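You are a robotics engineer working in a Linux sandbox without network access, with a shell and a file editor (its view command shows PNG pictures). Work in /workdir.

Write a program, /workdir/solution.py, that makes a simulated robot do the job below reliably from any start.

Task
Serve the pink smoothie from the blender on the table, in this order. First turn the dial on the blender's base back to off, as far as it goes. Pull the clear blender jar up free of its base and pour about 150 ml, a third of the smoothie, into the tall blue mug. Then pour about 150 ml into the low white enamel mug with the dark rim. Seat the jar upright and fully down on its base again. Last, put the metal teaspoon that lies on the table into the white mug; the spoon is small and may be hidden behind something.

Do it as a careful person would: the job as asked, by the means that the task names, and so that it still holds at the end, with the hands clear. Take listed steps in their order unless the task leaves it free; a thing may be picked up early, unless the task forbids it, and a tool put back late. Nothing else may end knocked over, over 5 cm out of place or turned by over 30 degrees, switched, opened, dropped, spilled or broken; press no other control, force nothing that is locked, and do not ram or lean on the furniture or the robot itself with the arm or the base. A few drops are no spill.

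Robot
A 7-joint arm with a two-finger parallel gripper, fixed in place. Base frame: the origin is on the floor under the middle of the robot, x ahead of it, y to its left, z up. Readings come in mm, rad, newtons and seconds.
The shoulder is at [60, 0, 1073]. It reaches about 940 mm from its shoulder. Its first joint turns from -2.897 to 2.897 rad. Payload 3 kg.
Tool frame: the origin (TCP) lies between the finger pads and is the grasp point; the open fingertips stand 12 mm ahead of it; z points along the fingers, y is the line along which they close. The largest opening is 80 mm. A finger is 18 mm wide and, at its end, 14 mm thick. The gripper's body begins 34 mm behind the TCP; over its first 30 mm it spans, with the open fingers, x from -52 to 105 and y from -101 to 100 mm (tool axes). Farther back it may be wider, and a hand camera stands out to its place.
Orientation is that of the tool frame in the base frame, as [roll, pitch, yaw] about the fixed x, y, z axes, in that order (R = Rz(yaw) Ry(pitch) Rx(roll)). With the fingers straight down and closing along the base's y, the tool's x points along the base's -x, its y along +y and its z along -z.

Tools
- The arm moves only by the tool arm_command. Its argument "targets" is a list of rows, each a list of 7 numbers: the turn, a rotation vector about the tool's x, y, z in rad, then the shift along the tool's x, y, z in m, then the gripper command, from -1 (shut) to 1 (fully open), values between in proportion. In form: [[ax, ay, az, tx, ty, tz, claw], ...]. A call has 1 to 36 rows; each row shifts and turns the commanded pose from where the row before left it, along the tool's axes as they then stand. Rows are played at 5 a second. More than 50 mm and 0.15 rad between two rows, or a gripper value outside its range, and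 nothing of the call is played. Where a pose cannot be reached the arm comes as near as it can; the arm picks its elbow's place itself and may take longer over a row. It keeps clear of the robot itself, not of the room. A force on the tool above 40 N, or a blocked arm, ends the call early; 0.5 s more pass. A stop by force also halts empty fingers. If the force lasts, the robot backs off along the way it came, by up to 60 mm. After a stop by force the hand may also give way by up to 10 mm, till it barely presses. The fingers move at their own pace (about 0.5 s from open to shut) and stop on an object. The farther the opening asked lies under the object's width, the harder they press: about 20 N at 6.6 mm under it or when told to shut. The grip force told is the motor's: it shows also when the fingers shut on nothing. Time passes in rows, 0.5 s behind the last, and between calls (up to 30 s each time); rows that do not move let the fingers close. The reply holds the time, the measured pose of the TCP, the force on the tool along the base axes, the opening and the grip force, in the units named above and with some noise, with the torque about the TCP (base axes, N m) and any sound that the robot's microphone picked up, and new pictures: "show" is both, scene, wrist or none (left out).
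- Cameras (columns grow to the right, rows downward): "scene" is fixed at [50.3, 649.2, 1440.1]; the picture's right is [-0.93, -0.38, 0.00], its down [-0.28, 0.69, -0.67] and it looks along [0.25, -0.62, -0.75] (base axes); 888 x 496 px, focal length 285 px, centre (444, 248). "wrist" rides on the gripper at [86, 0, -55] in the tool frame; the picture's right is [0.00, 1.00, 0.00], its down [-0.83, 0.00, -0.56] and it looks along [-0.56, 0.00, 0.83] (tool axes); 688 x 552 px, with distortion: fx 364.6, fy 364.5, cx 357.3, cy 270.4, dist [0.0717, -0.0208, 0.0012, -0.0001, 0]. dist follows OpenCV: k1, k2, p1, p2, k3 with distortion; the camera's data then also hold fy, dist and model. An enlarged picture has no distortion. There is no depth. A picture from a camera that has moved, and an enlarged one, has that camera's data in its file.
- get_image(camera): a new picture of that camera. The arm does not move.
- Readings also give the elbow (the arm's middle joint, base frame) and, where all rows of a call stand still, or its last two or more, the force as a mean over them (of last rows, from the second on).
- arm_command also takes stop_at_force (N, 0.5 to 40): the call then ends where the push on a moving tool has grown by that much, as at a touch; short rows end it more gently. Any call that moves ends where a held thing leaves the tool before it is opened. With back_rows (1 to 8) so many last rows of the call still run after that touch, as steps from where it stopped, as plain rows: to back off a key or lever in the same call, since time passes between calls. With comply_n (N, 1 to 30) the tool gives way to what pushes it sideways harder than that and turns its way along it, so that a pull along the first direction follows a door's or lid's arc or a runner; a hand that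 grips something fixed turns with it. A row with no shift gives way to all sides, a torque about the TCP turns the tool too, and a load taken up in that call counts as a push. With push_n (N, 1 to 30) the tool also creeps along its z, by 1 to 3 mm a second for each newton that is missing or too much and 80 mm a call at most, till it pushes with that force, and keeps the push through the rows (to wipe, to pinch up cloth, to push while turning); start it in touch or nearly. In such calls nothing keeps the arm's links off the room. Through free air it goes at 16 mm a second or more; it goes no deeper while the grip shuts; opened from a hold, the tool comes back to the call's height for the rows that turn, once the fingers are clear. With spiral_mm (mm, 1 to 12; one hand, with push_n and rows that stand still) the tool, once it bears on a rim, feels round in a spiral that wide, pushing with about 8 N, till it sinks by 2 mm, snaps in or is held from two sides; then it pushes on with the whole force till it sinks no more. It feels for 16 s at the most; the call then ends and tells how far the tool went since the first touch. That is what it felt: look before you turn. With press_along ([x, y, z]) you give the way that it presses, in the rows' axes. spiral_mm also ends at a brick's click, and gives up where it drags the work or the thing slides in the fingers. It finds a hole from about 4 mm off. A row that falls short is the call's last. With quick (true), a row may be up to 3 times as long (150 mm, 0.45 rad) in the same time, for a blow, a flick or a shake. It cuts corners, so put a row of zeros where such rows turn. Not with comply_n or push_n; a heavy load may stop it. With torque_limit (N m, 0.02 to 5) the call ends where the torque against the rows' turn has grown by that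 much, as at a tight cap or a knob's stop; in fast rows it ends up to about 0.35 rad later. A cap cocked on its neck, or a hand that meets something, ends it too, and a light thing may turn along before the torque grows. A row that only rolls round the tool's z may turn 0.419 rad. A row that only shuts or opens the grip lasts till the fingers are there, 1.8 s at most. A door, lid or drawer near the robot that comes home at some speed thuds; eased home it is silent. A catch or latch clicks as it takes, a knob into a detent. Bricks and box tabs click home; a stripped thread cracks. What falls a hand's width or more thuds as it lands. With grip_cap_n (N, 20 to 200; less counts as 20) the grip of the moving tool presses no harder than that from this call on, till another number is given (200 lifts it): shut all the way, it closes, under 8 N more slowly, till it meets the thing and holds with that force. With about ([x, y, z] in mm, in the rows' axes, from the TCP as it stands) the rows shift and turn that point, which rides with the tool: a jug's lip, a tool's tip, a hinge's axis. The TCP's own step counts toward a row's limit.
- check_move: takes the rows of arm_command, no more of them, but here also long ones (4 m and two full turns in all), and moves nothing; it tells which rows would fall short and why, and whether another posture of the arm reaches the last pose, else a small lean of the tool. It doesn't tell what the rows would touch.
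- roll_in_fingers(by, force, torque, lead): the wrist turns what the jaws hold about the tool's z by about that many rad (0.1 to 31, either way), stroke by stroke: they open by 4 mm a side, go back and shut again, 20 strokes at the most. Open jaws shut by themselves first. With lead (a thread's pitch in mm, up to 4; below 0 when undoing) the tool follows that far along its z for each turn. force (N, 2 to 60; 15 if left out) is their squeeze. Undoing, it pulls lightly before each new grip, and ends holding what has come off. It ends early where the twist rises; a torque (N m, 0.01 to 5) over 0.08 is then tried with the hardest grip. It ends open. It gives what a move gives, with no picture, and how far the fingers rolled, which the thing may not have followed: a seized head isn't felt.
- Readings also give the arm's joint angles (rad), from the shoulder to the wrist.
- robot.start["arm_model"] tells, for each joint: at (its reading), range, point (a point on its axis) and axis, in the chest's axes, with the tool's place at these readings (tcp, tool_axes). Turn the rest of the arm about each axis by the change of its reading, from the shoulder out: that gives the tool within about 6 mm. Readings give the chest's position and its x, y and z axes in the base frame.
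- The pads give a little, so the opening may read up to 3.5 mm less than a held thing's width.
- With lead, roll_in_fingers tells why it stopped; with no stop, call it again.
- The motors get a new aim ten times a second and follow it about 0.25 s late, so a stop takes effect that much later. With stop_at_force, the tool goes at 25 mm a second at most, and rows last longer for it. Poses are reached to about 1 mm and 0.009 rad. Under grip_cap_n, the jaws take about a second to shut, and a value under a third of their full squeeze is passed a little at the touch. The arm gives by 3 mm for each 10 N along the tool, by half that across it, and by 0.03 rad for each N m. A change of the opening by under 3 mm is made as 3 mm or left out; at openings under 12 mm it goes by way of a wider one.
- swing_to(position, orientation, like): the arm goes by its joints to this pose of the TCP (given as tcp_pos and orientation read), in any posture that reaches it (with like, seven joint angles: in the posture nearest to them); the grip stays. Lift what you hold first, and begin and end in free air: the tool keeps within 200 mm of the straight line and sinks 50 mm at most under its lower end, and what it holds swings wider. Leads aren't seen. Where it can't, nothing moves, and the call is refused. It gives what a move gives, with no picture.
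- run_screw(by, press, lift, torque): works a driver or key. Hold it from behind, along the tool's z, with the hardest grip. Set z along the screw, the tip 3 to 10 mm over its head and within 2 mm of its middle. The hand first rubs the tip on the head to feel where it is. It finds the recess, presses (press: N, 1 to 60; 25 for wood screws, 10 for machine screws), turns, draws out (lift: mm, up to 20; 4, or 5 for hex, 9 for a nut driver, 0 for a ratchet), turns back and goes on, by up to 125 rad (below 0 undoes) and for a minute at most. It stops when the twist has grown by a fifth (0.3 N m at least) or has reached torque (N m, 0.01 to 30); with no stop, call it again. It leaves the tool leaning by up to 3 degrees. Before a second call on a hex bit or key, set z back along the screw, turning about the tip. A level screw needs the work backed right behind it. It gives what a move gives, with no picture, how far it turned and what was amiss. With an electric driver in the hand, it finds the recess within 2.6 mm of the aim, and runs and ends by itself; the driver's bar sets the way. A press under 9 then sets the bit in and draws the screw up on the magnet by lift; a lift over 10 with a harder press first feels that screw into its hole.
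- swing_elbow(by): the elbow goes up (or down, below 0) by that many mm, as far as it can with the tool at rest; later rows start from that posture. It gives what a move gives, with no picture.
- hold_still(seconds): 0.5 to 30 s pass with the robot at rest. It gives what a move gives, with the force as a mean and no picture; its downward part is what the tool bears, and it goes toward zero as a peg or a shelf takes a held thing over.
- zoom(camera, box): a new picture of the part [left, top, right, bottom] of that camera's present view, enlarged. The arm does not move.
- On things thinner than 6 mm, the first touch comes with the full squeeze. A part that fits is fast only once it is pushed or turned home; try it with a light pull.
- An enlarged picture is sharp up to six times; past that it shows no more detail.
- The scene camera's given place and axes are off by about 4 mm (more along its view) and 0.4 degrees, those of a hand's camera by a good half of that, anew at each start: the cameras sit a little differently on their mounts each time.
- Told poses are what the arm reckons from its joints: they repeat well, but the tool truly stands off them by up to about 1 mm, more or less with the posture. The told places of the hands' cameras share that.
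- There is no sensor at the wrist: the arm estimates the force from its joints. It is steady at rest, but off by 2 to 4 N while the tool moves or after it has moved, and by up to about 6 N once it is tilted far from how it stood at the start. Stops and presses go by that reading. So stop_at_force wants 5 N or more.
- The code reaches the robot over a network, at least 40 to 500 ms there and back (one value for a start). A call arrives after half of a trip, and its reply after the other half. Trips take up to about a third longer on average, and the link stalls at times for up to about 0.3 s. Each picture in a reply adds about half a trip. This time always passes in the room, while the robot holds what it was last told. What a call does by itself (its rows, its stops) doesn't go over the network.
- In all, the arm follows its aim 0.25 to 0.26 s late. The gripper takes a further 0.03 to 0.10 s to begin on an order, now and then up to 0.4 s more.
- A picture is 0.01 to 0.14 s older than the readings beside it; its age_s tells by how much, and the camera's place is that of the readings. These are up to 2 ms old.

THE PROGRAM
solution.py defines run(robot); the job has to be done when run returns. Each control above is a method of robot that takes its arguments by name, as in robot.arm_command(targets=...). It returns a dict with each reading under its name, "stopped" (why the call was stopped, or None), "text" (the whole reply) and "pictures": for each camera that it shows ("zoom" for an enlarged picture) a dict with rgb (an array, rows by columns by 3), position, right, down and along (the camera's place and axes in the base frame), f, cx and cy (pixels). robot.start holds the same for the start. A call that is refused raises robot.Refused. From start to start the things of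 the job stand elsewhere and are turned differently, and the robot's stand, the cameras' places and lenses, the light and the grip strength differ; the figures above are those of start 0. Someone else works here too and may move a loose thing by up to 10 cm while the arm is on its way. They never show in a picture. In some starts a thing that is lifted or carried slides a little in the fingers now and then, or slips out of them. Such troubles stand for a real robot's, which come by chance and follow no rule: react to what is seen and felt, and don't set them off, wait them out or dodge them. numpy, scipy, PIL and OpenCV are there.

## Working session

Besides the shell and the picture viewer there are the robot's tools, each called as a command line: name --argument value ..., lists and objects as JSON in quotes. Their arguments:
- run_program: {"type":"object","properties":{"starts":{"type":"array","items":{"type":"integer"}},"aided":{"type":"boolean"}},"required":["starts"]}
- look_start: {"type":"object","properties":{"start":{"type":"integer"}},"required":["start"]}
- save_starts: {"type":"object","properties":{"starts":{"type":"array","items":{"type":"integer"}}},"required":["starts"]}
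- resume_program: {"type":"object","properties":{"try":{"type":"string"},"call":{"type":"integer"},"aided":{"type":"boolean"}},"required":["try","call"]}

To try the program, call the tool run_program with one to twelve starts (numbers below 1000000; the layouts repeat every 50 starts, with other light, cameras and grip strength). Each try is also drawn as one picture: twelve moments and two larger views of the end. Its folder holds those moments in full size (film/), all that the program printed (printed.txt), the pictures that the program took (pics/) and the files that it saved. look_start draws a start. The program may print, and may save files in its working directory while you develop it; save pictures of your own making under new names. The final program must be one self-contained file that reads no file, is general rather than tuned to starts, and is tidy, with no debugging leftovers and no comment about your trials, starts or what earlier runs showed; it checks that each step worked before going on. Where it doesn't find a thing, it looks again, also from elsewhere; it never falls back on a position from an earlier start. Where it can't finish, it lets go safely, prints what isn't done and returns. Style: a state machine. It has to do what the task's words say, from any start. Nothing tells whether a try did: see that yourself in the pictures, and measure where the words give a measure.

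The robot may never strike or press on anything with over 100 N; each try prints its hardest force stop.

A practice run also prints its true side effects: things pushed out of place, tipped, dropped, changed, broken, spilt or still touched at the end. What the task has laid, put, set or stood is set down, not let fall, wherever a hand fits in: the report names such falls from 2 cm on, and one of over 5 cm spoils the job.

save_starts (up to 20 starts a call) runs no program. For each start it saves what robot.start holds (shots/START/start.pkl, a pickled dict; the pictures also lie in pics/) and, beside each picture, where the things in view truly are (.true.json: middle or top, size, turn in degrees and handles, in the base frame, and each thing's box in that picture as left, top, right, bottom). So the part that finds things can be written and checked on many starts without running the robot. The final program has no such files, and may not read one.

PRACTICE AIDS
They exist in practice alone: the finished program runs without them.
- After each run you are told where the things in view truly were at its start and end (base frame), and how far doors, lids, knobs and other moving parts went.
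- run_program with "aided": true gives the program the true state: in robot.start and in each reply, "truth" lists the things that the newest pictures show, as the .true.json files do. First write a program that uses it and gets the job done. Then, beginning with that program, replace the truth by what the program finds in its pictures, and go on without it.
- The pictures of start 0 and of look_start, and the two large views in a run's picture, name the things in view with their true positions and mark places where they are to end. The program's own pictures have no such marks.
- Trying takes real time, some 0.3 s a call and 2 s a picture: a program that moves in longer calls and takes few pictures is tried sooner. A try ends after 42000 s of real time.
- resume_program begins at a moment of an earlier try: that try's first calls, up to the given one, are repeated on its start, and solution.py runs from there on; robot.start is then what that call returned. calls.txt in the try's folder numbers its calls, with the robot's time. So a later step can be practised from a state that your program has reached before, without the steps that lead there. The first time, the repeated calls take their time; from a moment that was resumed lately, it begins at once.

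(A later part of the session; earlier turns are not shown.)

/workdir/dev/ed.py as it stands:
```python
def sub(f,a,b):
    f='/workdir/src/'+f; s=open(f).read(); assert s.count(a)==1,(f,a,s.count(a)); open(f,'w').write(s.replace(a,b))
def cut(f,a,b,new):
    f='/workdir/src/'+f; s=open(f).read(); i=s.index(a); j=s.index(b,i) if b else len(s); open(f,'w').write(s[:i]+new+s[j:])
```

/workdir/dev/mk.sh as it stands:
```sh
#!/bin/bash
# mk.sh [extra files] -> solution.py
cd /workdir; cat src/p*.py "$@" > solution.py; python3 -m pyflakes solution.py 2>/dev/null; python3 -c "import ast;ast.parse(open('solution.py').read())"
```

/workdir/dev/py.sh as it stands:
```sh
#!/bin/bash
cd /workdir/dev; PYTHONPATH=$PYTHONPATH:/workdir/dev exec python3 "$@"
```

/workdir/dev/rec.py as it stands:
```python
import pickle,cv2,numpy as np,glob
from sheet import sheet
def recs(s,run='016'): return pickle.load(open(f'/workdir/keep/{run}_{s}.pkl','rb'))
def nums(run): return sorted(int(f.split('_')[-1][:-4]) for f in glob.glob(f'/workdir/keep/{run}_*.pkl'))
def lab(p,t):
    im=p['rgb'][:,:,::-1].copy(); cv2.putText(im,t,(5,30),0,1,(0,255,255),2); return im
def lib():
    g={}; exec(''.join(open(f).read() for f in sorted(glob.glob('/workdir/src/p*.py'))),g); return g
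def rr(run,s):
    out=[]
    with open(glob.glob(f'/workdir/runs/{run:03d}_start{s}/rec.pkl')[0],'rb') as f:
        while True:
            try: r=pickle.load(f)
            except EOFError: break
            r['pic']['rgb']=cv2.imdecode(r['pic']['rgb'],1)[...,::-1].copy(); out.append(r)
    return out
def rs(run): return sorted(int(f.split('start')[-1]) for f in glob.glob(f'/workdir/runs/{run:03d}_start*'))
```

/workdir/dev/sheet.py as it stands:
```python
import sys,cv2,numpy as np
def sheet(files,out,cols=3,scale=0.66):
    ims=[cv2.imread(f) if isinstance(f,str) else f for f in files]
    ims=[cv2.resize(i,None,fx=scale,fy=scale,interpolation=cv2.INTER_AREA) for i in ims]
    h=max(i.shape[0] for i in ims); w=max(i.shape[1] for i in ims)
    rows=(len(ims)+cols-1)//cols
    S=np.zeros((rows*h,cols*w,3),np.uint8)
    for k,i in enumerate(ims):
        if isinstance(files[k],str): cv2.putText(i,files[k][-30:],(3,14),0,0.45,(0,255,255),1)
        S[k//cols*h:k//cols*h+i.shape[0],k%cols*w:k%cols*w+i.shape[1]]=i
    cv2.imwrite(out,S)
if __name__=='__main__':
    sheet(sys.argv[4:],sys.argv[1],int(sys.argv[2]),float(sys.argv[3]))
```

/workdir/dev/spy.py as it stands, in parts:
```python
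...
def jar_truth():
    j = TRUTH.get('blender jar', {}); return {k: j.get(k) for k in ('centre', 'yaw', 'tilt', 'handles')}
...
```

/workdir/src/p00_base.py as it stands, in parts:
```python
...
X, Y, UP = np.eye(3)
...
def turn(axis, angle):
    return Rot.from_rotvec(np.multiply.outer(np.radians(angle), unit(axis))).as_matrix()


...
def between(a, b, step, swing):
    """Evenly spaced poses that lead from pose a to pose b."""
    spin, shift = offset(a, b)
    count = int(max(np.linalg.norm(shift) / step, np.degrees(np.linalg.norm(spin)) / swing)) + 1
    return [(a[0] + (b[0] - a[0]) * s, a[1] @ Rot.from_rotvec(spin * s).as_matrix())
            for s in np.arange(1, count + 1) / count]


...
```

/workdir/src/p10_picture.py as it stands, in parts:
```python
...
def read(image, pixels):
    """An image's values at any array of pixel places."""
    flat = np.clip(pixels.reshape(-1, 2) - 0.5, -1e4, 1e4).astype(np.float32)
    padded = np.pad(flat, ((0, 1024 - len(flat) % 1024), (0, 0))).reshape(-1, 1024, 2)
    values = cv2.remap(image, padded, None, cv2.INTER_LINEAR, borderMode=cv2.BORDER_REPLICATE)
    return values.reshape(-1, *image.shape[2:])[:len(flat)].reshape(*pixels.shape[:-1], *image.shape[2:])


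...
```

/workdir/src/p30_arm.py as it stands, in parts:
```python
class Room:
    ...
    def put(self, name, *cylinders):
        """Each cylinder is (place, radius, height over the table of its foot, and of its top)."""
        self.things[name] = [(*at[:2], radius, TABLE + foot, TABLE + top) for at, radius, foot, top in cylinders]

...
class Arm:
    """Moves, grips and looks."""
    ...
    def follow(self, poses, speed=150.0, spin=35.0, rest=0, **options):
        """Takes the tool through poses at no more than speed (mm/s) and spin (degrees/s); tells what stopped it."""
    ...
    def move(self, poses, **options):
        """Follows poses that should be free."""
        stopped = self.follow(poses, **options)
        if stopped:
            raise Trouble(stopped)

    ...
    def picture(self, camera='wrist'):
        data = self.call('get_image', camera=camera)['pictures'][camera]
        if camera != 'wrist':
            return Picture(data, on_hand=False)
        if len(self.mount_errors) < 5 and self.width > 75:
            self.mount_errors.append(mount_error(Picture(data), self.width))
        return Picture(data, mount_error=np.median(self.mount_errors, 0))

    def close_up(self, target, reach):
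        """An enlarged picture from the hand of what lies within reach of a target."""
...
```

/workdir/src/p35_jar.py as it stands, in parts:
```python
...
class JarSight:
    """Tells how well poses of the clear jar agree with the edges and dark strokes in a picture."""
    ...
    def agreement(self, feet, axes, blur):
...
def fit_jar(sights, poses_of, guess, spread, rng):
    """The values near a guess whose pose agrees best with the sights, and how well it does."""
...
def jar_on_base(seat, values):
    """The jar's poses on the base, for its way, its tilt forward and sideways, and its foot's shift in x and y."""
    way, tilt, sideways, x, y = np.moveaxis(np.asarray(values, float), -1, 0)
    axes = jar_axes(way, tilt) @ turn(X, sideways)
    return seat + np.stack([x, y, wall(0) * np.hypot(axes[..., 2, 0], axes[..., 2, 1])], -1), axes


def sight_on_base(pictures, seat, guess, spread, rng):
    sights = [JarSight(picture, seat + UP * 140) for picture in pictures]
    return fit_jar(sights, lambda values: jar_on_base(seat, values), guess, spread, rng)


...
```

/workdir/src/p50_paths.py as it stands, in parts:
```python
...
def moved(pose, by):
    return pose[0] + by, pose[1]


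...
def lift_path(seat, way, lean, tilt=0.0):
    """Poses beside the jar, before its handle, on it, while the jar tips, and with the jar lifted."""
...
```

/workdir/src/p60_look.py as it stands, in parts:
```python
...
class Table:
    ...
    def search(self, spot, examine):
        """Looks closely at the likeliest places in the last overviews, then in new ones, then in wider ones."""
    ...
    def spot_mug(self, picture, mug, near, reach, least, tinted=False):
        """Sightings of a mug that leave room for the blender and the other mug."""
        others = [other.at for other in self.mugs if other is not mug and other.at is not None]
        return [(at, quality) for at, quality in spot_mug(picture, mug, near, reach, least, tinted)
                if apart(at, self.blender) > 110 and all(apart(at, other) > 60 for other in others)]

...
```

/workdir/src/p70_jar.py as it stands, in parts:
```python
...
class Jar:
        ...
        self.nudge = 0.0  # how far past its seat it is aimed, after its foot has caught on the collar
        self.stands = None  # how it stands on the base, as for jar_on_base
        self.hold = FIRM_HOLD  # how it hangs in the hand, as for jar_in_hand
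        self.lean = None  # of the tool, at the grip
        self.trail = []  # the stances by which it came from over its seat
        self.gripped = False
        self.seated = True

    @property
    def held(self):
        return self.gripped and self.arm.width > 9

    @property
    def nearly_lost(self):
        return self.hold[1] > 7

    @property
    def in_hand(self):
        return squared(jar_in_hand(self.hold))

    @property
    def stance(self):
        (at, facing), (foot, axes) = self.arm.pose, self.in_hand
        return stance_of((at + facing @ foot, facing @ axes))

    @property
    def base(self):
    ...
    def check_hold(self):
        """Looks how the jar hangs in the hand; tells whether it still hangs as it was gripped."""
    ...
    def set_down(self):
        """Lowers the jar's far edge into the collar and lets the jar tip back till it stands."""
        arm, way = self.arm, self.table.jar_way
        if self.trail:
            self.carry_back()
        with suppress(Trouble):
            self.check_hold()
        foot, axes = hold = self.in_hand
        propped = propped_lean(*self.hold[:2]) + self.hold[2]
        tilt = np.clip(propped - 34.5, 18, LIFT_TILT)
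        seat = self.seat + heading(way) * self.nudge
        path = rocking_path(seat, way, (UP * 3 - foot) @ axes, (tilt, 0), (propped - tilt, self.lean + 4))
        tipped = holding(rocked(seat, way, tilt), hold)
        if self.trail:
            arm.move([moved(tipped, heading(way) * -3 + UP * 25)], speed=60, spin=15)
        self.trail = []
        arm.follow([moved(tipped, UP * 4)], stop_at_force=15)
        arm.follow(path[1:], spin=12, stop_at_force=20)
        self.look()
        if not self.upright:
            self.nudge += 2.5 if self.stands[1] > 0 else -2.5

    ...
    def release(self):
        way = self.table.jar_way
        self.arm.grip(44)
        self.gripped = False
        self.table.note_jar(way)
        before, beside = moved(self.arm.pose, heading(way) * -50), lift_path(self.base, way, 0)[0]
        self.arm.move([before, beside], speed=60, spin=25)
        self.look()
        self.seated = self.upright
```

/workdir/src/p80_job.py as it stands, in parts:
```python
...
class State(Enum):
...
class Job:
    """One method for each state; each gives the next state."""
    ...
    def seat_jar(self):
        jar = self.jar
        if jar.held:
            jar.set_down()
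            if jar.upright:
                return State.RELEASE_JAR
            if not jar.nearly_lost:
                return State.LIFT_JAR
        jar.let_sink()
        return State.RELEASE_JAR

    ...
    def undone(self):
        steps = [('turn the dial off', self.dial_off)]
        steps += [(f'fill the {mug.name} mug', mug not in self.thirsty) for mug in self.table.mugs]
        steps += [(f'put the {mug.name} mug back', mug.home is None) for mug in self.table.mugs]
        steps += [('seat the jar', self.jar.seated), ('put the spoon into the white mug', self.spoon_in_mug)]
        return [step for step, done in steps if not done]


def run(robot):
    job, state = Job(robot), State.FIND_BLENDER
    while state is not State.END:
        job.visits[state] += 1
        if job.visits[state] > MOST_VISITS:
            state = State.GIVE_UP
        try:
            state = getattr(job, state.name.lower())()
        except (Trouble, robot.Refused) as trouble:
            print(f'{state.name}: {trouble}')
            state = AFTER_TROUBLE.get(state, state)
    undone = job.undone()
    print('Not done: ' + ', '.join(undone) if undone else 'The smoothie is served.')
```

View /workdir/tmp/a.jpg

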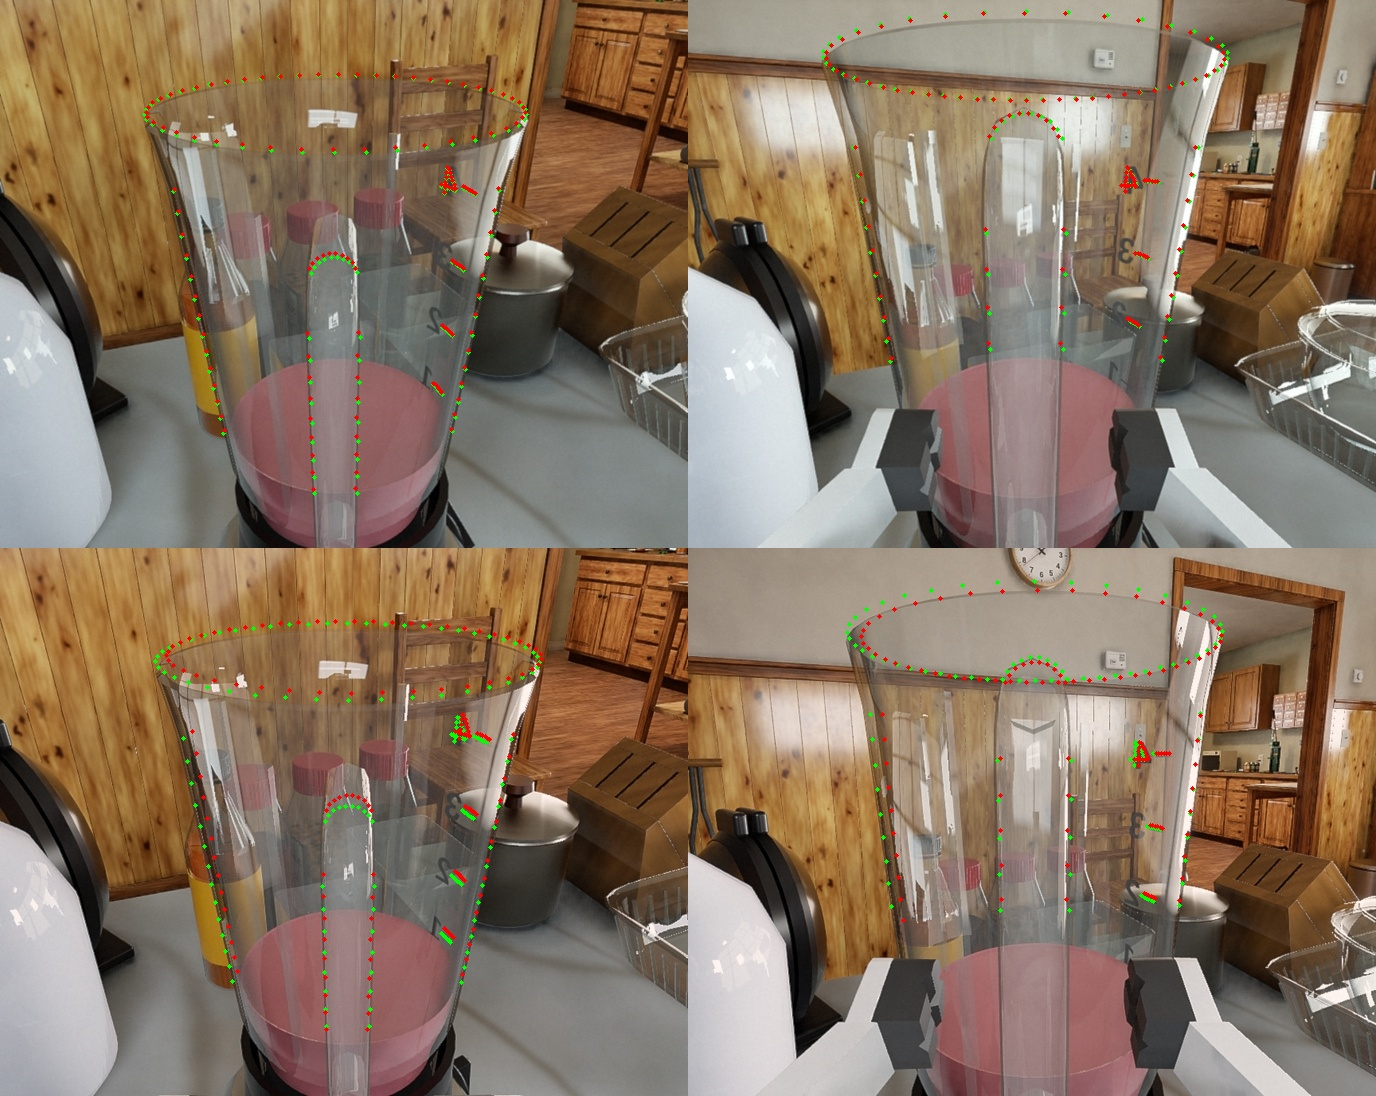

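```bash
cd /workdir; cat > dev/v19.py <<'E'
from rec import *
import sys,copy
g=lib(); P=g['Picture']; UP=g['UP']; turn=g['turn']; X,Y=g['X'],g['Y']
for run,ss in ((25,(615,858,756,661)),(22,(15,0,9,13,34)),(24,(501,603,858,1061)),(20,(1,2,4,13))):
  for s in ss:
    R=[r for r in rr(run,s) if 'look' in r['who'][:2] and r['state']=='grip_jar']
    o=''
    for r in R:
        j=r['truth'].get('blender jar')
        if not j or j['tilt']>0: continue
        foot=np.r_[j['centre'][:2],895]+g['heading'](j['yaw'])*14.2; ax=turn(UP,j['yaw']-30.3)
        p=P(r['pic'],mount_error=r['mount']); S=g['JarSight'](p,foot+UP*140)
        # rotate the jar about the eye instead of the camera
        A=np.array([(a,b) for a in np.arange(-2,2.01,.1) for b in np.arange(-1.5,1.51,.1)])
        M=turn(p.axes[:,0],A[:,0])@turn(p.axes[:,1],A[:,1])
        sc=S.agreement(p.eye+M@(foot-p.eye),M@ax,0.7); k=sc.argmax()
        o+=' | lean%3.0f p%5.1f y%5.1f q%.2f age%.2f'%(np.degrees(np.arcsin(r['pose'][1][2,2])),*A[k],sc[k],r['pic'].get('age_s',-1))
    print(run,s,R[0]['mount'].round(1),o)
E
dev/py.sh v19.py
```

```text
25 615 [0.7 0.8 1.1]  | lean -0 p -0.3 y  0.2 q0.65 age0.05 | lean 24 p -0.2 y  0.5 q0.64 age0.03 | lean -0 p -0.2 y  0.0 q0.63 age0.04 | lean 16 p -0.7 y -0.1 q0.47 age0.03
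25 858 [ 1.1 -0.4 -1.4]  | lean -0 p -0.2 y  0.4 q0.69 age0.05 | lean 16 p  1.1 y  0.4 q0.40 age0.03 | lean -0 p -0.2 y  0.5 q0.57 age0.04 | lean 24 p -0.2 y  1.0 q0.51 age0.03
25 756 [ 6.4 -2.1 -5.1]  | lean -0 p  0.1 y  0.0 q0.72 age0.12 | lean 24 p  0.1 y  0.3 q0.59 age0.12
25 661 [-0.4 -1.3  4.7]  | lean -0 p  0.0 y  0.3 q0.67 age0.02 | lean 16 p  0.0 y  0.2 q0.52 age0.05
22 15 [-0.6  0.5  1. ]  | lean -0 p -0.5 y  0.1 q0.69 age0.03 | lean 24 p -0.8 y  0.1 q0.59 age0.01
22 0 [-0.7 -0.7  0.5]  | lean -0 p -0.2 y  0.2 q0.68 age0.10 | lean 16 p -0.2 y  0.7 q0.48 age0.12
22 9 [ 1.3  0.3 -3. ]  | lean  0 p -0.1 y  0.2 q0.71 age0.04 | lean 16 p -0.1 y  0.1 q0.54 age0.05
22 13 [-2.5 -1.3  0.9]  | lean -0 p -0.2 y -0.1 q0.68 age0.04 | lean 24 p -0.1 y  0.1 q0.65 age0.03
22 34 [0.6 1.  3.8]  | lean -0 p -0.2 y  0.1 q0.67 age0.05 | lean 16 p -0.2 y  0.4 q0.47 age0.04
24 501 [-2.7  0.6  2.5]  | lean -0 p -0.4 y  0.4 q0.64 age0.07 | lean 16 p -0.2 y  0.8 q0.53 age0.07 | lean  0 p -0.4 y  0.1 q0.66 age0.08 | lean 16 p -0.3 y  0.4 q0.47 age0.09
24 603 [-0.7  0.1 -1.5]  | lean  0 p -0.2 y  0.4 q0.66 age0.04 | lean 24 p -0.1 y  0.8 q0.69 age0.04 | lean -0 p -0.2 y  0.4 q0.59 age0.04 | lean 16 p  0.4 y  0.7 q0.49 age0.06
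24 858 [ 1.1 -0.4 -1.4]  | lean -0 p -0.2 y  0.4 q0.70 age0.02 | lean 16 p -0.2 y  0.9 q0.43 age0.03 | lean -0 p -0.2 y  0.4 q0.58 age0.05 | lean 16 p -0.3 y  0.9 q0.43 age0.03
24 1061 [-0.5 -1.6 -0.9]  | lean -0 p -0.2 y  0.3 q0.66 age0.04 | lean 16 p -0.1 y  0.1 q0.54 age0.03
20 1 [-1.9  0.2  1.3]  | lean -0 p -0.2 y  0.2 q0.69 age0.02 | lean 16 p -0.2 y  0.0 q0.54 age0.04
20 2 [ 5.  -2.2 -4.8]  | lean -0 p -0.1 y  0.1 q0.68 age0.03 | lean 16 p -0.1 y  0.0 q0.46 age0.02
20 4 [ 3.2 -0.5 -1.1]  | lean -0 p -0.2 y  0.1 q0.65 age0.02 | lean 24 p -0.2 y -0.1 q0.60 age0.04
20 13 [-2.5 -1.3  0.9]  | lean  0 p -0.2 y  0.0 q0.66 age0.05 | lean 24 p -0.1 y  0.1 q0.68 age0.04
```

```bash
cd /workdir; cat > dev/v20.py <<'E'
from rec import *
import sys,copy
g=lib(); P=g['Picture']; UP=g['UP']; turn=g['turn']; X,Y=g['X'],g['Y']
rng=np.random.default_rng(0); E=[]
for run in (20,22,24,25):
  for s in rs(run):
    R=[r for r in rr(run,s) if 'look' in r['who'][:2] and r['state']=='grip_jar']
    for a,b in zip(R[::2],R[1::2]):
        j=a['truth'].get('blender jar')
        if not j or j['tilt']>0 or abs(a['pose'][1][2,2])>.05: continue
        foot=np.r_[j['centre'][:2],895]+g['heading'](j['yaw'])*14.2; way=j['yaw']-30.3; base=a['blender']+UP*135
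        S=[g['JarSight'](P(r['pic'],mount_error=r['mount']),base+UP*140) for r in (a,b)]
        def poses(v):
            f,ax=g['jar_on_base'](base,v[:,:5]); return f+UP*v[:,5:6],ax
        row=[]
        for ss,zs in ((S[:1],1e-3),(S,1e-3),(S[:1],1.5),(S,1.5),(S[1:],1.5)):
            v,q=g['fit_jar'](ss,poses,(way,0,0,0,0,0),(6,.3,.3,3,3,zs),rng)
            f,ax=g['jar_on_base'](base,v[:5]); bar=f+ax@g['PINCH']; tb=foot+turn(UP,way)@g['PINCH']
            row+=[*((bar-tb)@turn(UP,way))[:2],v[5]]
        E.append(row); print(run,s,np.round(row,1),flush=True)
E=np.array(E); print(E.mean(0).round(1)); print(E.std(0).round(1)); print(E.min(0).round(1)); print(E.max(0).round(1))
E
timeout 550 dev/py.sh v20.py | tr -s ' ' | tail -60
```

```text
24 603 [-0.8 -1.6 -0. 1.6 -1.2 -0. 3.4 -1.6 -2.4 0.9 -1.2 -0.6 2.2 -1.
 -0.4]
24 603 [-0.7 -2.1 -0. 3.4 -2. -0. 2.6 -2.2 -2. 2.1 -2. -1.4 2.6 -1.2
 -0.3]
24 654 [-0.7 -0.7 -0. -0.8 -0.6 -0. 2.6 -1. -1.4 1.2 -1. -0.6 1.3 -0.3
 -0.4]
24 654 [ 0.8 0.6 -0. 0.7 0.6 0. 1.7 0.3 -0.8 1.1 0.6 -0.3 1.7 0.8
 -0.1]
24 705 [-2.9 -0.5 0. 0. -0.8 0. 1.8 -0.6 -2.1 -0.5 -0.6 -1. 5. -0.5
 0.4]
24 705 [-1.1 0.4 -0. -0.1 0.6 -0. -2.9 1.1 -1.6 0.7 0. -0.7 1.5 5.7
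 -0.4]
24 756 [ 1.4 -0.2 -0. 0.9 -0.2 0. 1.3 -0.2 0.1 0.9 -0.2 0.2 2.6 -0.1
 0.6]
24 756 [ 1.8 0.2 -0. 1.9 0.1 -0. 1.2 0.2 0.2 2.3 0.1 0.2 2.4 4.5
 0.1]
24 807 [-1.9 -1.2 -0. 2.1 -0.7 -0. 2.9 -0.8 -2.6 0.3 -0.8 -1.1 1.5 -0.6
 -0.6]
24 807 [-2.8 -1.4 0. -1.5 -1.1 0. 0.3 -0.7 -1.9 -1.8 -0.9 -1.4 4.7 -2.6
 -1.5]
24 807 [ -0.8 0.2 -0. -1.4 0.4 -0. 1.5 -0.6 -1.3 -0.3 0.1 -1.4
 2.5 -22.3 -2.3]
24 807 [-3.1 1.1 -0. -2.6 0.4 -0. 0.3 -2.3 -1.8 0. -1.8 -1.8 0.8 -6.3
 -1.7]
24 858 [-1.3 -1.5 0. -0.8 -1.6 0. 2. -1.5 -1.7 0.8 -1.7 -1.2 2.2 -1.4
 -0.7]
24 858 [-0.3 -1.7 0. 4.3 -1.4 0. 5.1 -1.4 -2.7 1.6 -1.5 -1. 3.2 -1.3
 -0.4]
24 1010 [-1.2 -0.7 -0. 1.5 -0.5 -0. 1.6 -0.8 -1.7 0.5 -0.8 -1.1 0.3 -0.7
 -0.8]
24 1061 [-3.4 -1.6 0. 1. -1.2 0. 1.8 -1.2 -1.7 -1.3 -1. -1.1 0.6 -0.5
 -0.3]
25 562 [ 1.3 -0.8 -0. 2. -0.8 -0. 2.8 -0.8 -0.8 1.6 -0.9 -0.2 2. -0.9
 -0. ]
25 562 [ 1.3 -0.7 -0. 2. -0.7 0. 2.1 -0.7 -0.3 1.5 -0.8 -0.1 2.1 -0.6
 0.1]
25 615 [-1.4 -0.6 0. -0.2 -0.5 0. 2.3 -0.5 -2. 0.7 -0.6 -1.2 2.6 -0.6
 -0.9]
25 615 [-0.2 -0.4 -0. 1.9 -0. 0. 3.6 -0.1 -1.9 1.8 -0.2 -1.1 2.3 -0.2
 -0.9]
25 661 [ 0.4 -1.1 -0. 0.2 -0.9 0. 1.3 -1.1 -0.4 -0. -0.9 -0.2 -0. -0.7
 -0.1]
25 756 [ 1.6 -0.1 0. 1.4 -0.2 -0. 1.7 -0.1 -0.2 1.5 -0.1 0.2 2.2 -0.2
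 0.5]
25 807 [-0.9 -1.3 -0. 2.2 -0.8 0. 3.3 -1. -1.9 0.6 -1.1 -0.9 1. -0.8
 -0.7]
25 858 [-1.3 -1.3 0. -1.3 -1.2 -0. 2. -1.5 -1.4 1.4 -1.5 -1.2 1.9 -1.2
 -0.9]
25 858 [-0.7 -2.3 -0. -0.3 -2.1 0. 3.9 -2.5 -2. 1.2 -2.1 -0.8 2.9 -1.9
 -0.3]
25 913 [-0.8 -0.8 -0. 1.6 -0.5 -0. 3.8 -0.5 -1.6 -0.3 -0.6 -1.2 1.8 -0.3
 -0.2]
25 964 [ 1.7 -0.8 0. 0.9 -0.6 0. 1.5 -0.8 0.1 1.4 -0.5 0.4 1.7 -0.4
 0.5]
[-0.5 -0.5 -0. 1. -0.5 0. 1.9 -0.6 -1.4 0.8 -0.6 -0.7 1.7 -0.7
 -0.3]
[1.5 0.7 0. 1.7 0.6 0. 1.7 0.7 0.8 0.9 0.6 0.6 1.1 3.3 0.6]
[ -3.8 -2.3 -0. -2.6 -2.1 -0. -3.7 -2.5 -3.8 -1.8 -2.1 -2.
 -1. -22.3 -2.3]
[2.2 1.1 0. 6.2 0.6 0. 5.1 1.1 0.2 2.7 0.7 0.4 5. 5.7 0.6]
```

```bash
cd /workdir; dev/py.sh - <<'E'
from ed import *
sub('p35_jar.py','''    sights = [JarSight(picture, seat + UP * 140) for picture in pictures]
    return fit_jar(sights, lambda values: jar_on_base(seat, values), guess, spread, rng)
''','''    def poses(values):  # the last value lets the jar seem too high or too low, as the camera may sit askew
        return jar_on_base(seat + UP * values[:, -1:], values[:, :-1])

    sights = [JarSight(picture, seat + UP * 140) for picture in pictures]
    values, quality = fit_jar(sights, poses, (*guess, -0.6), (*spread, 1.0), rng)
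    return values[:-1], quality
''')
E
cat > dev/v21.py <<'E'
from rec import *
import collections
g=lib(); P=g['Picture']; UP=g['UP']
rng=np.random.default_rng(0); D=collections.defaultdict(list)
for run in (20,22,24,25):
  for s in rs(run):
    for r in rr(run,s):
        j=r['truth'].get('blender jar')
        if 'look' not in r['who'][:2] or r['state'] not in('release_jar','seat_jar') or not j: continue
        way=j['yaw']-30.3; p=[P(r['pic'],mount_error=r['mount'])]
        fits=[g['sight_on_base'](p,r['blender']+UP*135,*gs,rng) for gs in (((way,0,0,0,0),(6,.3,.3,3,3)),((way,5,0,0,0),(6,7,4,7,7)))]
        v,q=max(fits,key=lambda f:f[1])
        D[r['state'],j['tilt'],j['centre'][2]].append(round(np.hypot(*v[1:3]),1))
        if j['tilt']==3: print(run,s,[(f[0].round(1),round(f[1],2)) for f in fits])
for k in sorted(D): print(k,*sorted(D[k]))
E
timeout 570 dev/py.sh v21.py
```

```text
25 661 [(array([-112. ,   -0.2,   -0.3,    0. ,   -0.3]), np.float64(0.56)), (array([-112.5,    2. ,   -0.2,    0.6,    2.4]), np.float64(0.72))]
25 756 [(array([-22.4,  -0.2,  -0.1,   1.1,  -0.8]), np.float64(0.6)), (array([-23.5,   2.1,   0.4,   1.8,  -1.9]), np.float64(0.74))]
('release_jar', 0, 1006.0) 0.0 0.1 0.1 0.1 0.1 0.1 0.1 0.1 0.1 0.1 0.1 0.1 0.1 0.1 0.2 0.2 0.2 0.2 0.2 0.2 0.2 0.2 0.2 0.2 0.2 0.2 0.2 0.2 0.2 0.2 0.3 0.3 0.3 0.3 0.3 0.4 0.4 0.4 0.4 0.4 0.5 0.6 0.6 0.6 0.6 0.7
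('release_jar', 3, 1009.0) 2.0 2.1
('release_jar', 13, 1018.0) 13.1 13.3
('seat_jar', 0, 1006.0) 0.2 0.3 0.6 1.2
('seat_jar', 0, 1007.0) 1.4 2.5
('seat_jar', 1, 1007.0) 0.2 0.2 0.2 0.3 0.4 0.5 0.6 0.7 0.8 0.8 0.8 0.8 0.8 0.9 0.9 0.9 0.9 1.0 1.0 1.1 1.1 1.2 1.2 1.3 1.4 1.7 1.7
('seat_jar', 1, 1008.0) 0.9 0.9 1.0 1.0 1.1 1.4 1.5 2.0 2.1
('seat_jar', 11, 1016.0) 11.0
('seat_jar', 11, 1018.0) 12.0
('seat_jar', 12, 1017.0) 11.1 11.1 11.7 11.7 11.9 11.9
('seat_jar', 15, 1019.0) 15.0
('seat_jar', 22, 1022.0) 22.0 22.8
```

```bash
cd /workdir; tail -4 runs/025_start562/log.txt | cut -c1-200; tail -4 runs/025_start964/log.txt | cut -c1-200; ls runs/025_start562
dev/py.sh - <<'E'
from ed import *
sub('p70_jar.py','''    @property
    def upright(self):
        return np.hypot(*self.stands[1:3]) < 3.2

''','')
sub('p70_jar.py','''    @property
    def in_hand(self):
''','''    @property
    def slant(self):
        return np.hypot(*self.stands[1:3])

    @property
    def in_collar(self):
        return self.slant < 3.2

    @property
    def in_hand(self):
''')
sub('p70_jar.py','if not self.upright:','if not self.in_collar:')
sub('p70_jar.py','self.seated = self.upright','self.seated = self.slant < 1.3')
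sub('p80_job.py','if jar.upright:','if jar.in_collar:')
sub('p80_job.py','''    undone = job.undone()
    print('Not done: ' + ', '.join(undone) if undone else 'The smoothie is served.')
''','''    undone = job.undone()
    print(', '.join(f'{mug.served:.0f} ml in the {mug.name} mug' for mug in job.table.mugs))
    print('Not done: ' + ', '.join(undone) if undone else 'The smoothie is served.')
''')
E
cat > dev/peek.py <<'E'
_follow = Arm.follow
def _peek_follow(self, poses, **k):
    if NOW['state'] == 'place_spoon' and k.get('speed') == 15:
        t = NOW['job'].table
        def peek_white(): return t.spot_mug(self.close_up(t.white.top, 70), t.white, t.white.at, 10, 0.1)
        peek_white()
    return _follow(self, poses, **k)
Arm.follow = _peek_follow
LIMIT = 14000
E
grep -n upright src/*.py; dev/mk.sh dev/spy.py dev/peek.py
```

```text
  #61 arm_command t90.8 real331 cpu0.0 rows11 p[ 470.8 -437.2 1127.8] F[ 5.1  2.3 -1.4] w0.0 STOP stopped in row 11: the held thing left the tool; the commanded pose is now the measured on
LIFT_JAR: stopped in row 11: the held thing left the tool; the commanded pose is now the measured one
== SEAT_JAR 90.8
  #62 arm_command t92.1 real1144 cpu0.0 rows2 p[ 470.8 -437.2 1127.7] F[ 4.8  2.5 -1. ] w43.5
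   > SLIP 4 65 21.0 {'centre': [460.0, -598.0, 858.0], 'yaw': -99.0, 'tilt': 82, 'handles': [[462.0, -622.0, 947.0]]}
LIFT_JAR: the held thing left the tool
== SEAT_JAR 58.0
  #41 arm_command t59.6 real1274 cpu0.0 rows2 p[ 519.7 -391.3 1130. ] F[-0.2  0.6  2.1] w44.1
log.txt
pics
printed.txt
rec.pkl
solution.py
src/p30_arm.py:4:    """What the arm keeps clear of: known things as upright cylinders, unknown ones as a bank round the job."""
src/p35_jar.py:6:BAR, BAR_RADIUS = -103.7, 7.5  # the handle's upright bar
src/p40_find.py:53:    """The axis of the upright jar and the level in it, from the smoothie's outline; also the fit's quality."""
```

```bash
cd /workdir; sed -n '/GRIP_JAR/,$p' runs/025_start562/log.txt | grep -v "swing_to\|look_at_mug\|spot_mug" | cut -c1-230; grep -l "left the tool" runs/*/log.txt; grep -c "" runs/025_start562/log.txt; ls runs/025_start562/pics | tail
```

```text
== GRIP_JAR 28.3
   > pour_room ('blue', np.float64(45.05868840572066), '')
   > pour_room ('white', np.float64(45.05905046495809), '')
  #29 zoom t-1.0 real107 cpu0.0 grip<grip_jar<g
  #30 zoom t-1.0 real112 cpu1.3 look<g<grip
   > look (array([247.7,   0. ,  -0. ,  -1.8,  -0.8]), {'centre': [448.0, -476.0, 1006.0], 'yaw': -82.0, 'tilt': 0, 'handles': [[489.0, -394.0, 1022.0]]})
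  #31 arm_command t44.7 real116 cpu0.3 rows5 p[ 504.6 -353.7 1019.3] F[4.8 2.3 0.4] w44.1
  #32 arm_command t47.2 real121 cpu0.0 rows2 p[ 488.1 -395.2 1019.3] F[ 3.7  3.  -0.6] w44.1
  #33 zoom t-1.0 real123 cpu0.0 look<g<grip
   > look (array([247.8,  -0.1,  -0. ,  -1.9,  -1.8]), {'centre': [448.0, -476.0, 1006.0], 'yaw': -82.0, 'tilt': 0, 'handles': [[489.0, -394.0, 1022.0]]})
  #34 arm_command t48.9 real128 cpu0.7 rows1 p[ 488.1 -395.1 1019.3] F[ 3.7  2.9 -0.5] w44.1
  #35 arm_command t50.2 real131 cpu0.0 rows2 p[ 488.1 -395.1 1019. ] F[ 4.6  2.4 -0.1] w15.9
== LIFT_JAR 50.2
  #36 arm_command t53.2 real141 cpu0.0 rows12 p[ 475.2 -427.9 1055.2] F[ 3.3  5.2 -2.2] w15.9
  #37 arm_command t54.7 real146 cpu0.0 rows3 p[ 474.3 -428.8 1055.6] F[ 3.8  5.4 -1. ] w21.0
  #38 get_image t-1.0 real148 cpu0.0 _slip<lift_jar<g
  #39 get_image t-1.0 real150 cpu0.0 _slip<lift_jar<g
   > SLIP 3 0 21.0 {'centre': [437.0, -499.0, 1018.0], 'yaw': -81.0, 'tilt': 13, 'handles': [[476.0, -423.0, 1055.0]]}
LIFT_JAR: the held thing left the tool
== SEAT_JAR 54.7
  #40 arm_command t56.5 real154 cpu0.0 rows2 p[ 474.  -428.5 1055. ] F[ 3.5  5.  -1.3] w44.1
  #41 arm_command t59.4 real161 cpu0.0 rows7 p[ 487.3 -396.8 1019.3] F[ 4.7  1.9 -0.3] w44.1
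== RELEASE_JAR 59.4
  #42 arm_command t60.4 real163 cpu0.0 rows2 p[ 487.2 -397.  1019.5] F[ 4.8  2.  -0.3] w44.1
  #43 arm_command t63.5 real169 cpu0.0 rows12 p[ 529.7 -298.4 1080.8] F[3.8 1.7 0.1] w44.1
  #44 zoom t-1.0 real170 cpu0.0 look<g<release
   > look (array([247.5,  -0. ,  -0. ,  -0.8,   0.6]), {'centre': [449.0, -475.0, 1006.0], 'yaw': -82.0, 'tilt': 0, 'handles': [[490.0, -393.0, 1022.0]]})
== GRIP_JAR 63.5
   > pour_room ('blue', np.float64(45.05868852842241), '')
   > pour_room ('white', np.float64(45.059067003688824), '')
  #54 zoom t-1.0 real200 cpu0.0 look<g<grip
   > look (array([247.4,  -0.1,  -0. ,  -1.1,   0.2]), {'centre': [449.0, -475.0, 1006.0], 'yaw': -82.0, 'tilt': 0, 'handles': [[490.0, -393.0, 1022.0]]})
  #55 arm_command t77.9 real204 cpu0.3 rows5 p[ 506.3 -352.6 1019.5] F[4.3 1.1 0.9] w44.1
  #56 arm_command t80.4 real209 cpu0.0 rows2 p[ 490.  -394.5 1019.3] F[ 3.4  3.4 -0.3] w44.1
  #57 zoom t-1.0 real211 cpu0.0 look<g<grip
   > look (array([247.8,  -0.1,  -0.1,  -1. ,  -0.6]), {'centre': [449.0, -475.0, 1006.0], 'yaw': -82.0, 'tilt': 0, 'handles': [[490.0, -393.0, 1022.0]]})
  #58 arm_command t82.2 real214 cpu0.6 rows1 p[ 488.8 -394.2 1018.2] F[3.3 3.4 0. ] w44.1
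  #59 arm_command t83.6 real217 cpu0.0 rows2 p[ 488.8 -394.1 1018.3] F[ 3.   3.6 -0.2] w15.9
== LIFT_JAR 83.6
  #60 arm_command t87.5 real229 cpu0.0 rows16 p[ 471.1 -438.4 1064.7] F[ 6.2  7.6 -3.2] w15.9
  #61 arm_command t90.8 real331 cpu0.0 rows11 p[ 470.8 -437.2 1127.8] F[ 5.1  2.3 -1.4] w0.0 STOP stopped in row 11: the held thing left the tool; the commanded pose is now the measured on
LIFT_JAR: stopped in row 11: the held thing left the tool; the commanded pose is now the measured one
== SEAT_JAR 90.8
  #62 arm_command t92.1 real1144 cpu0.0 rows2 p[ 470.8 -437.2 1127.7] F[ 4.8  2.5 -1. ] w43.5
runs/016_start200/log.txt
runs/020_start13/log.txt
runs/024_start501/log.txt
runs/024_start552/log.txt
runs/024_start603/log.txt
runs/024_start654/log.txt
runs/024_start705/log.txt
runs/024_start756/log.txt
runs/024_start807/log.txt
runs/024_start858/log.txt
runs/025_start562/log.txt
runs/025_start615/log.txt
runs/025_start661/log.txt
runs/025_start756/log.txt
runs/025_start807/log.txt
runs/025_start858/log.txt
runs/025_start913/log.txt
runs/025_start964/log.txt
96
058_zoom.json
058_zoom.png
062_wrist.json
062_wrist.png
063_zoom.json
063_zoom.png
065_zoom.json
065_zoom.png
069_zoom.json
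069_zoom.png
```

```bash
cd /workdir; grep -n -B6 -A3 "left the tool" runs/016_start200/log.txt | cut -c1-250; python3 - <<'E'
import re,glob,numpy as np
for f in sorted(glob.glob('runs/02[0-5]_start*/log.txt')):
    L=open(f).read().split('\n'); o=[]
    for i,l in enumerate(L):
        if l.startswith('== LIFT_JAR'):
            g=lambda l:[np.array([float(x) for x in m.split()]) for m in re.findall(r'[pF]\[(.*?)\]',l)]
            try:
                if 'rows16' not in L[i+1] and 'rows12' not in L[i+2]: continue
                (p0,F0),(p1,F1),(p2,F2)=g(L[i-1]),g(L[i+1]),g(L[i+2])
            except Exception: continue
            d=(p1-p0)[:2]; d/=np.linalg.norm(d)
            h=re.search(r'array\(\[(.*?)\]',' '.join(L[i+3:i+5]))
            o.append('tip %.1f %.1f up %.1f %.1f hold %s'%((F1-F0)[:2]@d,(F1-F0)[2],(F2-F0)[:2]@d,(F2-F0)[2],h and h.group(1).replace(' ','').split(',')[:3]))
    print(f[5:-8],' | '.join(o).replace("'",''))
E
```

```text
1-  swing 2.2 qerr 0.233
2-  swing 4.4 qerr 0.021
3-shut 11.6 tilt 0.0 [ 32.1   0.6   0.1 127.6  -2.3] o [-2. -0. -0.] e 0.5 F [0.4, 1.1, 2.9] 15.8 43.2
4:STOP stopped in row 8: the held thing left the tool; the commanded pose is now the measured one
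5-lifted 18.9 tilt 28.6 [ 60.1  -7.3  -0.7 146.3  28.4] o [-19.   2.  25.] e 0.6 F [-0.5, 0.3, 5.5] 0.0 33.0
020_start1 tip -3.1 -4.6 up 0.6 -9.3 hold [125.7, -0., -1.3]
020_start11 tip -3.7 -4.2 up 0.6 -10.1 hold [125.8, -0.6, -0.8]
020_start12 tip -2.6 -3.0 up 0.1 -10.2 hold [124.7, 3.4, 0.]
020_start13 tip -6.6 -4.3 up -0.1 -10.2 hold [126.4, -0.3, -1.4]
020_start19 tip -2.7 -1.3 up 0.1 -9.1 hold [125.6, 2.6, 0.2]
020_start2 tip -4.4 -2.8 up 0.1 -9.4 hold [125.7, 0., -0.8]
020_start200 tip -5.6 -5.1 up 2.8 -8.8 hold [126.2, -1.1, -1.]
020_start22 tip -3.3 -3.5 up 0.4 -9.1 hold [125.6, 0.7, -1.4] | tip -3.1 -2.6 up -0.5 -9.4 hold [125.3, 2.2, -1.2] | tip -4.3 0.8 up -0.6 -6.9 hold [125.1, 1.8, 0.4]
020_start3 tip -4.9 -4.7 up -1.0 -8.7 hold [125.9, -0.2, -1.6]
020_start4 tip -2.1 -7.9 up 0.6 -10.1 hold [125.6, -0.4, -1.2]
020_start5 tip -1.3 -1.0 up 0.9 -8.8 hold [125.3, 1.1, -0.5]
020_start7 tip -3.6 -9.0 up 0.0 -14.3 hold [125.3, -0.5, -1.5]
021_start3 
021_start4 
021_start53 
021_start54 
022_start0 tip -4.3 0.3 up -1.3 -8.0 hold [125.9, 2., -0.4]
022_start13 tip -4.8 -8.5 up -0.5 -11.7 hold [126., -0.5, -1.6]
022_start15 tip -6.2 -2.9 up 1.0 -10.8 hold [126.2, -0.6, -0.6]
022_start16 tip -2.5 -4.3 up 1.0 -10.0 hold [125.2, 1.5, -0.5]
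022_start20 tip -4.8 -0.1 up -1.2 -10.6 hold [125.9, 0.4, -0.3]
022_start23 tip -3.5 -6.5 up -0.0 -12.8 hold [125.9, 0., -1.2]
022_start25 tip -0.8 -2.6 up 0.9 -9.8 hold [125.5, 0.4, -0.4]
022_start27 tip -6.2 -5.5 up -1.5 -10.5 hold [125.2, 0.4, -2.2]
022_start28 tip -3.6 -4.8 up -0.3 -10.4 hold [125.5, -0.3, -0.]
022_start32 tip -1.4 -5.3 up -0.8 -9.1 hold [125.3, 0.8, -1.1]
022_start34 tip -6.1 -7.6 up -0.7 -12.7 hold [126.6, -0.4, -1.1]
022_start9 tip -8.7 -2.9 up -1.1 -9.3 hold [126.3, -1., -1.2]
024_start1010 tip -4.0 -0.5 up 0.8 -12.0 hold [125.7, -1.3, -1.]
024_start1061 tip -6.5 0.8 up 0.6 -12.0 hold [126.2, -1.8, -1.5]
024_start501 tip -9.1 -5.9 up 1.6 -10.2 hold [126.9, -3.7, -2.5]
024_start552 tip -14.2 1.5 up 0.8 -9.9 hold [126.6, -2., -2.3]
024_start603 tip -4.6 -1.1 up 0.1 1.1 hold None | tip -13.2 -0.2 up -0.3 -12.1 hold [126.9, -3.3, -0.8]
024_start654 tip -4.0 -1.6 up -2.4 -6.9 hold None | tip -3.3 0.3 up -0.6 -9.9 hold [125.6, -0.8, -2.]
024_start705 tip -6.5 -1.5 up -0.8 -10.0 hold None | tip -6.4 1.3 up 0.2 -10.1 hold [125.2, -0.8, -0.7]
024_start756 tip -7.8 -0.8 up -1.1 -10.6 hold None | tip -8.6 2.4 up 0.5 -8.6 hold [125.9, -2.2, -0.9]
024_start807 tip -6.4 -1.5 up -0.3 -11.4 hold None
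024_start858 tip -4.8 -1.5 up 0.3 -9.1 hold None | tip -10.3 -9.7 up -0.6 -13.1 hold [135., -2.9, -0.5] | tip -7.7 -4.2 up -0.0 -13.3 hold [126.4, -0.9, -2.4]
025_start562 tip -4.9 -3.0 up 0.4 -1.2 hold None
025_start615 tip -3.3 -6.7 up -2.7 -1.7 hold None | tip -10.3 -8.3 up 1.4 -12.6 hold [127.2, -1.5, -1.1]
025_start661 tip -5.7 -2.5 up -4.4 -6.6 hold None | tip 0.9 -4.3 up 0.9 -9.4 hold [124.1, -3.7, 0.9]
025_start756 tip -7.7 -3.5 up 0.4 -10.4 hold None | tip -2.8 -2.3 up -1.5 -11.9 hold [124.9, -3.7, 1.2]
025_start807 tip -5.5 -0.8 up -0.1 -9.9 hold None | tip -3.4 -5.3 up -0.9 -11.5 hold [125.1, -1.4, -0.3]
025_start858 tip -4.7 -1.2 up 0.3 -9.3 hold None | tip -8.3 -2.2 up -0.5 -10.5 hold [125.8, -0.8, -1.4]
025_start913 tip -9.3 2.4 up -0.8 -11.1 hold None
025_start964 tip -7.9 -1.6 up -1.4 -10.9 hold None
```

```bash
cd /workdir; cat > dev/steplift.py <<'E'
Job.find_mugs = (lambda f: lambda self: (f(self), State.GRIP_JAR)[1])(Job.find_mugs)
def _lift(self):
    jar, arm = self.jar, self.arm
    way, tilt = jar.stands[:2]; at, facing = arm.pose
    first, *path = lift_path(jar.seat, way, np.degrees(np.arcsin(facing[2, 2])), max(tilt, 0))[2:]
    *tipping, lifted = (moved(pose, at - first[0]) for pose in path)
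    jar.seated, jar.trail = False, []
    print('   > grip force', arm.state['finger_force'])
    arm.move(tipping, speed=25, spin=12); jar.check_hold()
    for pose in between(tipping[-1], lifted, 9, 10):
        stopped = arm.follow([pose], speed=30)
        if stopped or not jar.held:
            arm.picture(); print('   > LOST', jar_truth()); return State.END
        jar.check_hold()
    jar.trail = [jar.stance]; self.room.put('jar')
    self.n = getattr(self, 'n', 0) + 1
    if self.n == 3:
        for m in self.table.mugs: m.served = 150
    return State.SEAT_JAR
Job.lift_jar = _lift
Job.check_servings = lambda self: State.END
LIMIT = 1500
E
dev/mk.sh dev/spy.py dev/steplift.py
```

```text
(no output)
```

run_program --starts '[562,200]' --aided true

```text
start 562: the program ran to its end; ended at 203 s after 145 calls; force stops 0; side effects: none; picture: runs/026_start562/film.png
truly, at the start (base frame, mm): blender dial middle [363.0, -502.0, 821.0], turned to 60.0 degrees (shut 0.0, open 60.0); blender jar middle [448.0, -476.0, 1006.0], turned -82.0 degrees; tall mug middle [268.0, -284.0, 823.0], turned -66.0 degrees; enamel mug middle [535.0, -269.0, 800.0], turned 38.0 degrees; blender seat top [450.0, -490.0, 895.0], turned -82.0 degrees; coffee spoon middle [400.0, -290.0, 767.0], turned -90.0 degrees
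truly, at the end (base frame, mm): blender dial middle [363.0, -502.0, 821.0], turned to 60.0 degrees (shut 0.0, open 60.0); blender jar middle [451.0, -474.0, 1006.0], turned -80.0 degrees; tall mug middle [268.0, -284.0, 823.0], turned -66.0 degrees; enamel mug middle [535.0, -269.0, 800.0], turned 38.0 degrees; coffee spoon middle [400.0, -290.0, 767.0], turned -90.0 degrees; cordless blender middle [450.0, -490.0, 838.0], turned -82.0 degrees; blender lid middle [660.0, -485.0, 777.0], turned -90.0 degrees; white cap middle [665.0, -685.0, 1029.0], turned -70.0 degrees
truly, parts that move: blender dial turns from 0 (shut) to 60 (open) degrees: 60 at the start, 60 to 60 on the way, 60 at the end

start 200: the program ran to its end; ended at 261 s after 166 calls; force stops 0; side effects: none; picture: runs/026_start200/film.png
truly, at the start (base frame, mm): blender dial middle [502.0, 413.0, 821.0], turned to 60.0 degrees (shut 0.0, open 60.0); blender jar middle [476.0, 498.0, 1006.0], turned 8.0 degrees; tall mug middle [325.0, 295.0, 823.0], turned 169.0 degrees; enamel mug middle [322.0, 652.0, 800.0], turned 88.0 degrees; coffee spoon middle [341.0, 433.0, 767.0], turned -81.0 degrees; cordless blender middle [490.0, 500.0, 838.0], turned 8.0 degrees; casserole lid middle [535.0, 15.0, 919.0], turned 0.0 degrees; lid middle [765.0, 515.0, 988.0], turned 50.0 degrees; clear bag middle [665.0, 425.0, 808.0]; napkin ring middle [639.0, 425.0, 777.0], turned 0.0 degrees
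truly, at the end (base frame, mm): blender dial middle [502.0, 413.0, 821.0], turned to 60.0 degrees (shut 0.0, open 60.0); blender jar middle [476.0, 499.0, 1006.0], turned 9.0 degrees; tall mug middle [325.0, 295.0, 823.0], turned 169.0 degrees; coffee spoon middle [341.0, 433.0, 767.0], turned -81.0 degrees; cordless blender middle [490.0, 500.0, 838.0], turned 8.0 degrees; blender lid middle [485.0, 710.0, 777.0], turned 0.0 degrees; white cap middle [685.0, 715.0, 1029.0], turned 20.0 degrees
truly, parts that move: blender dial turns from 0 (shut) to 60 (open) degrees: 60 at the start, 60 to 60 on the way, 60 at the end
```

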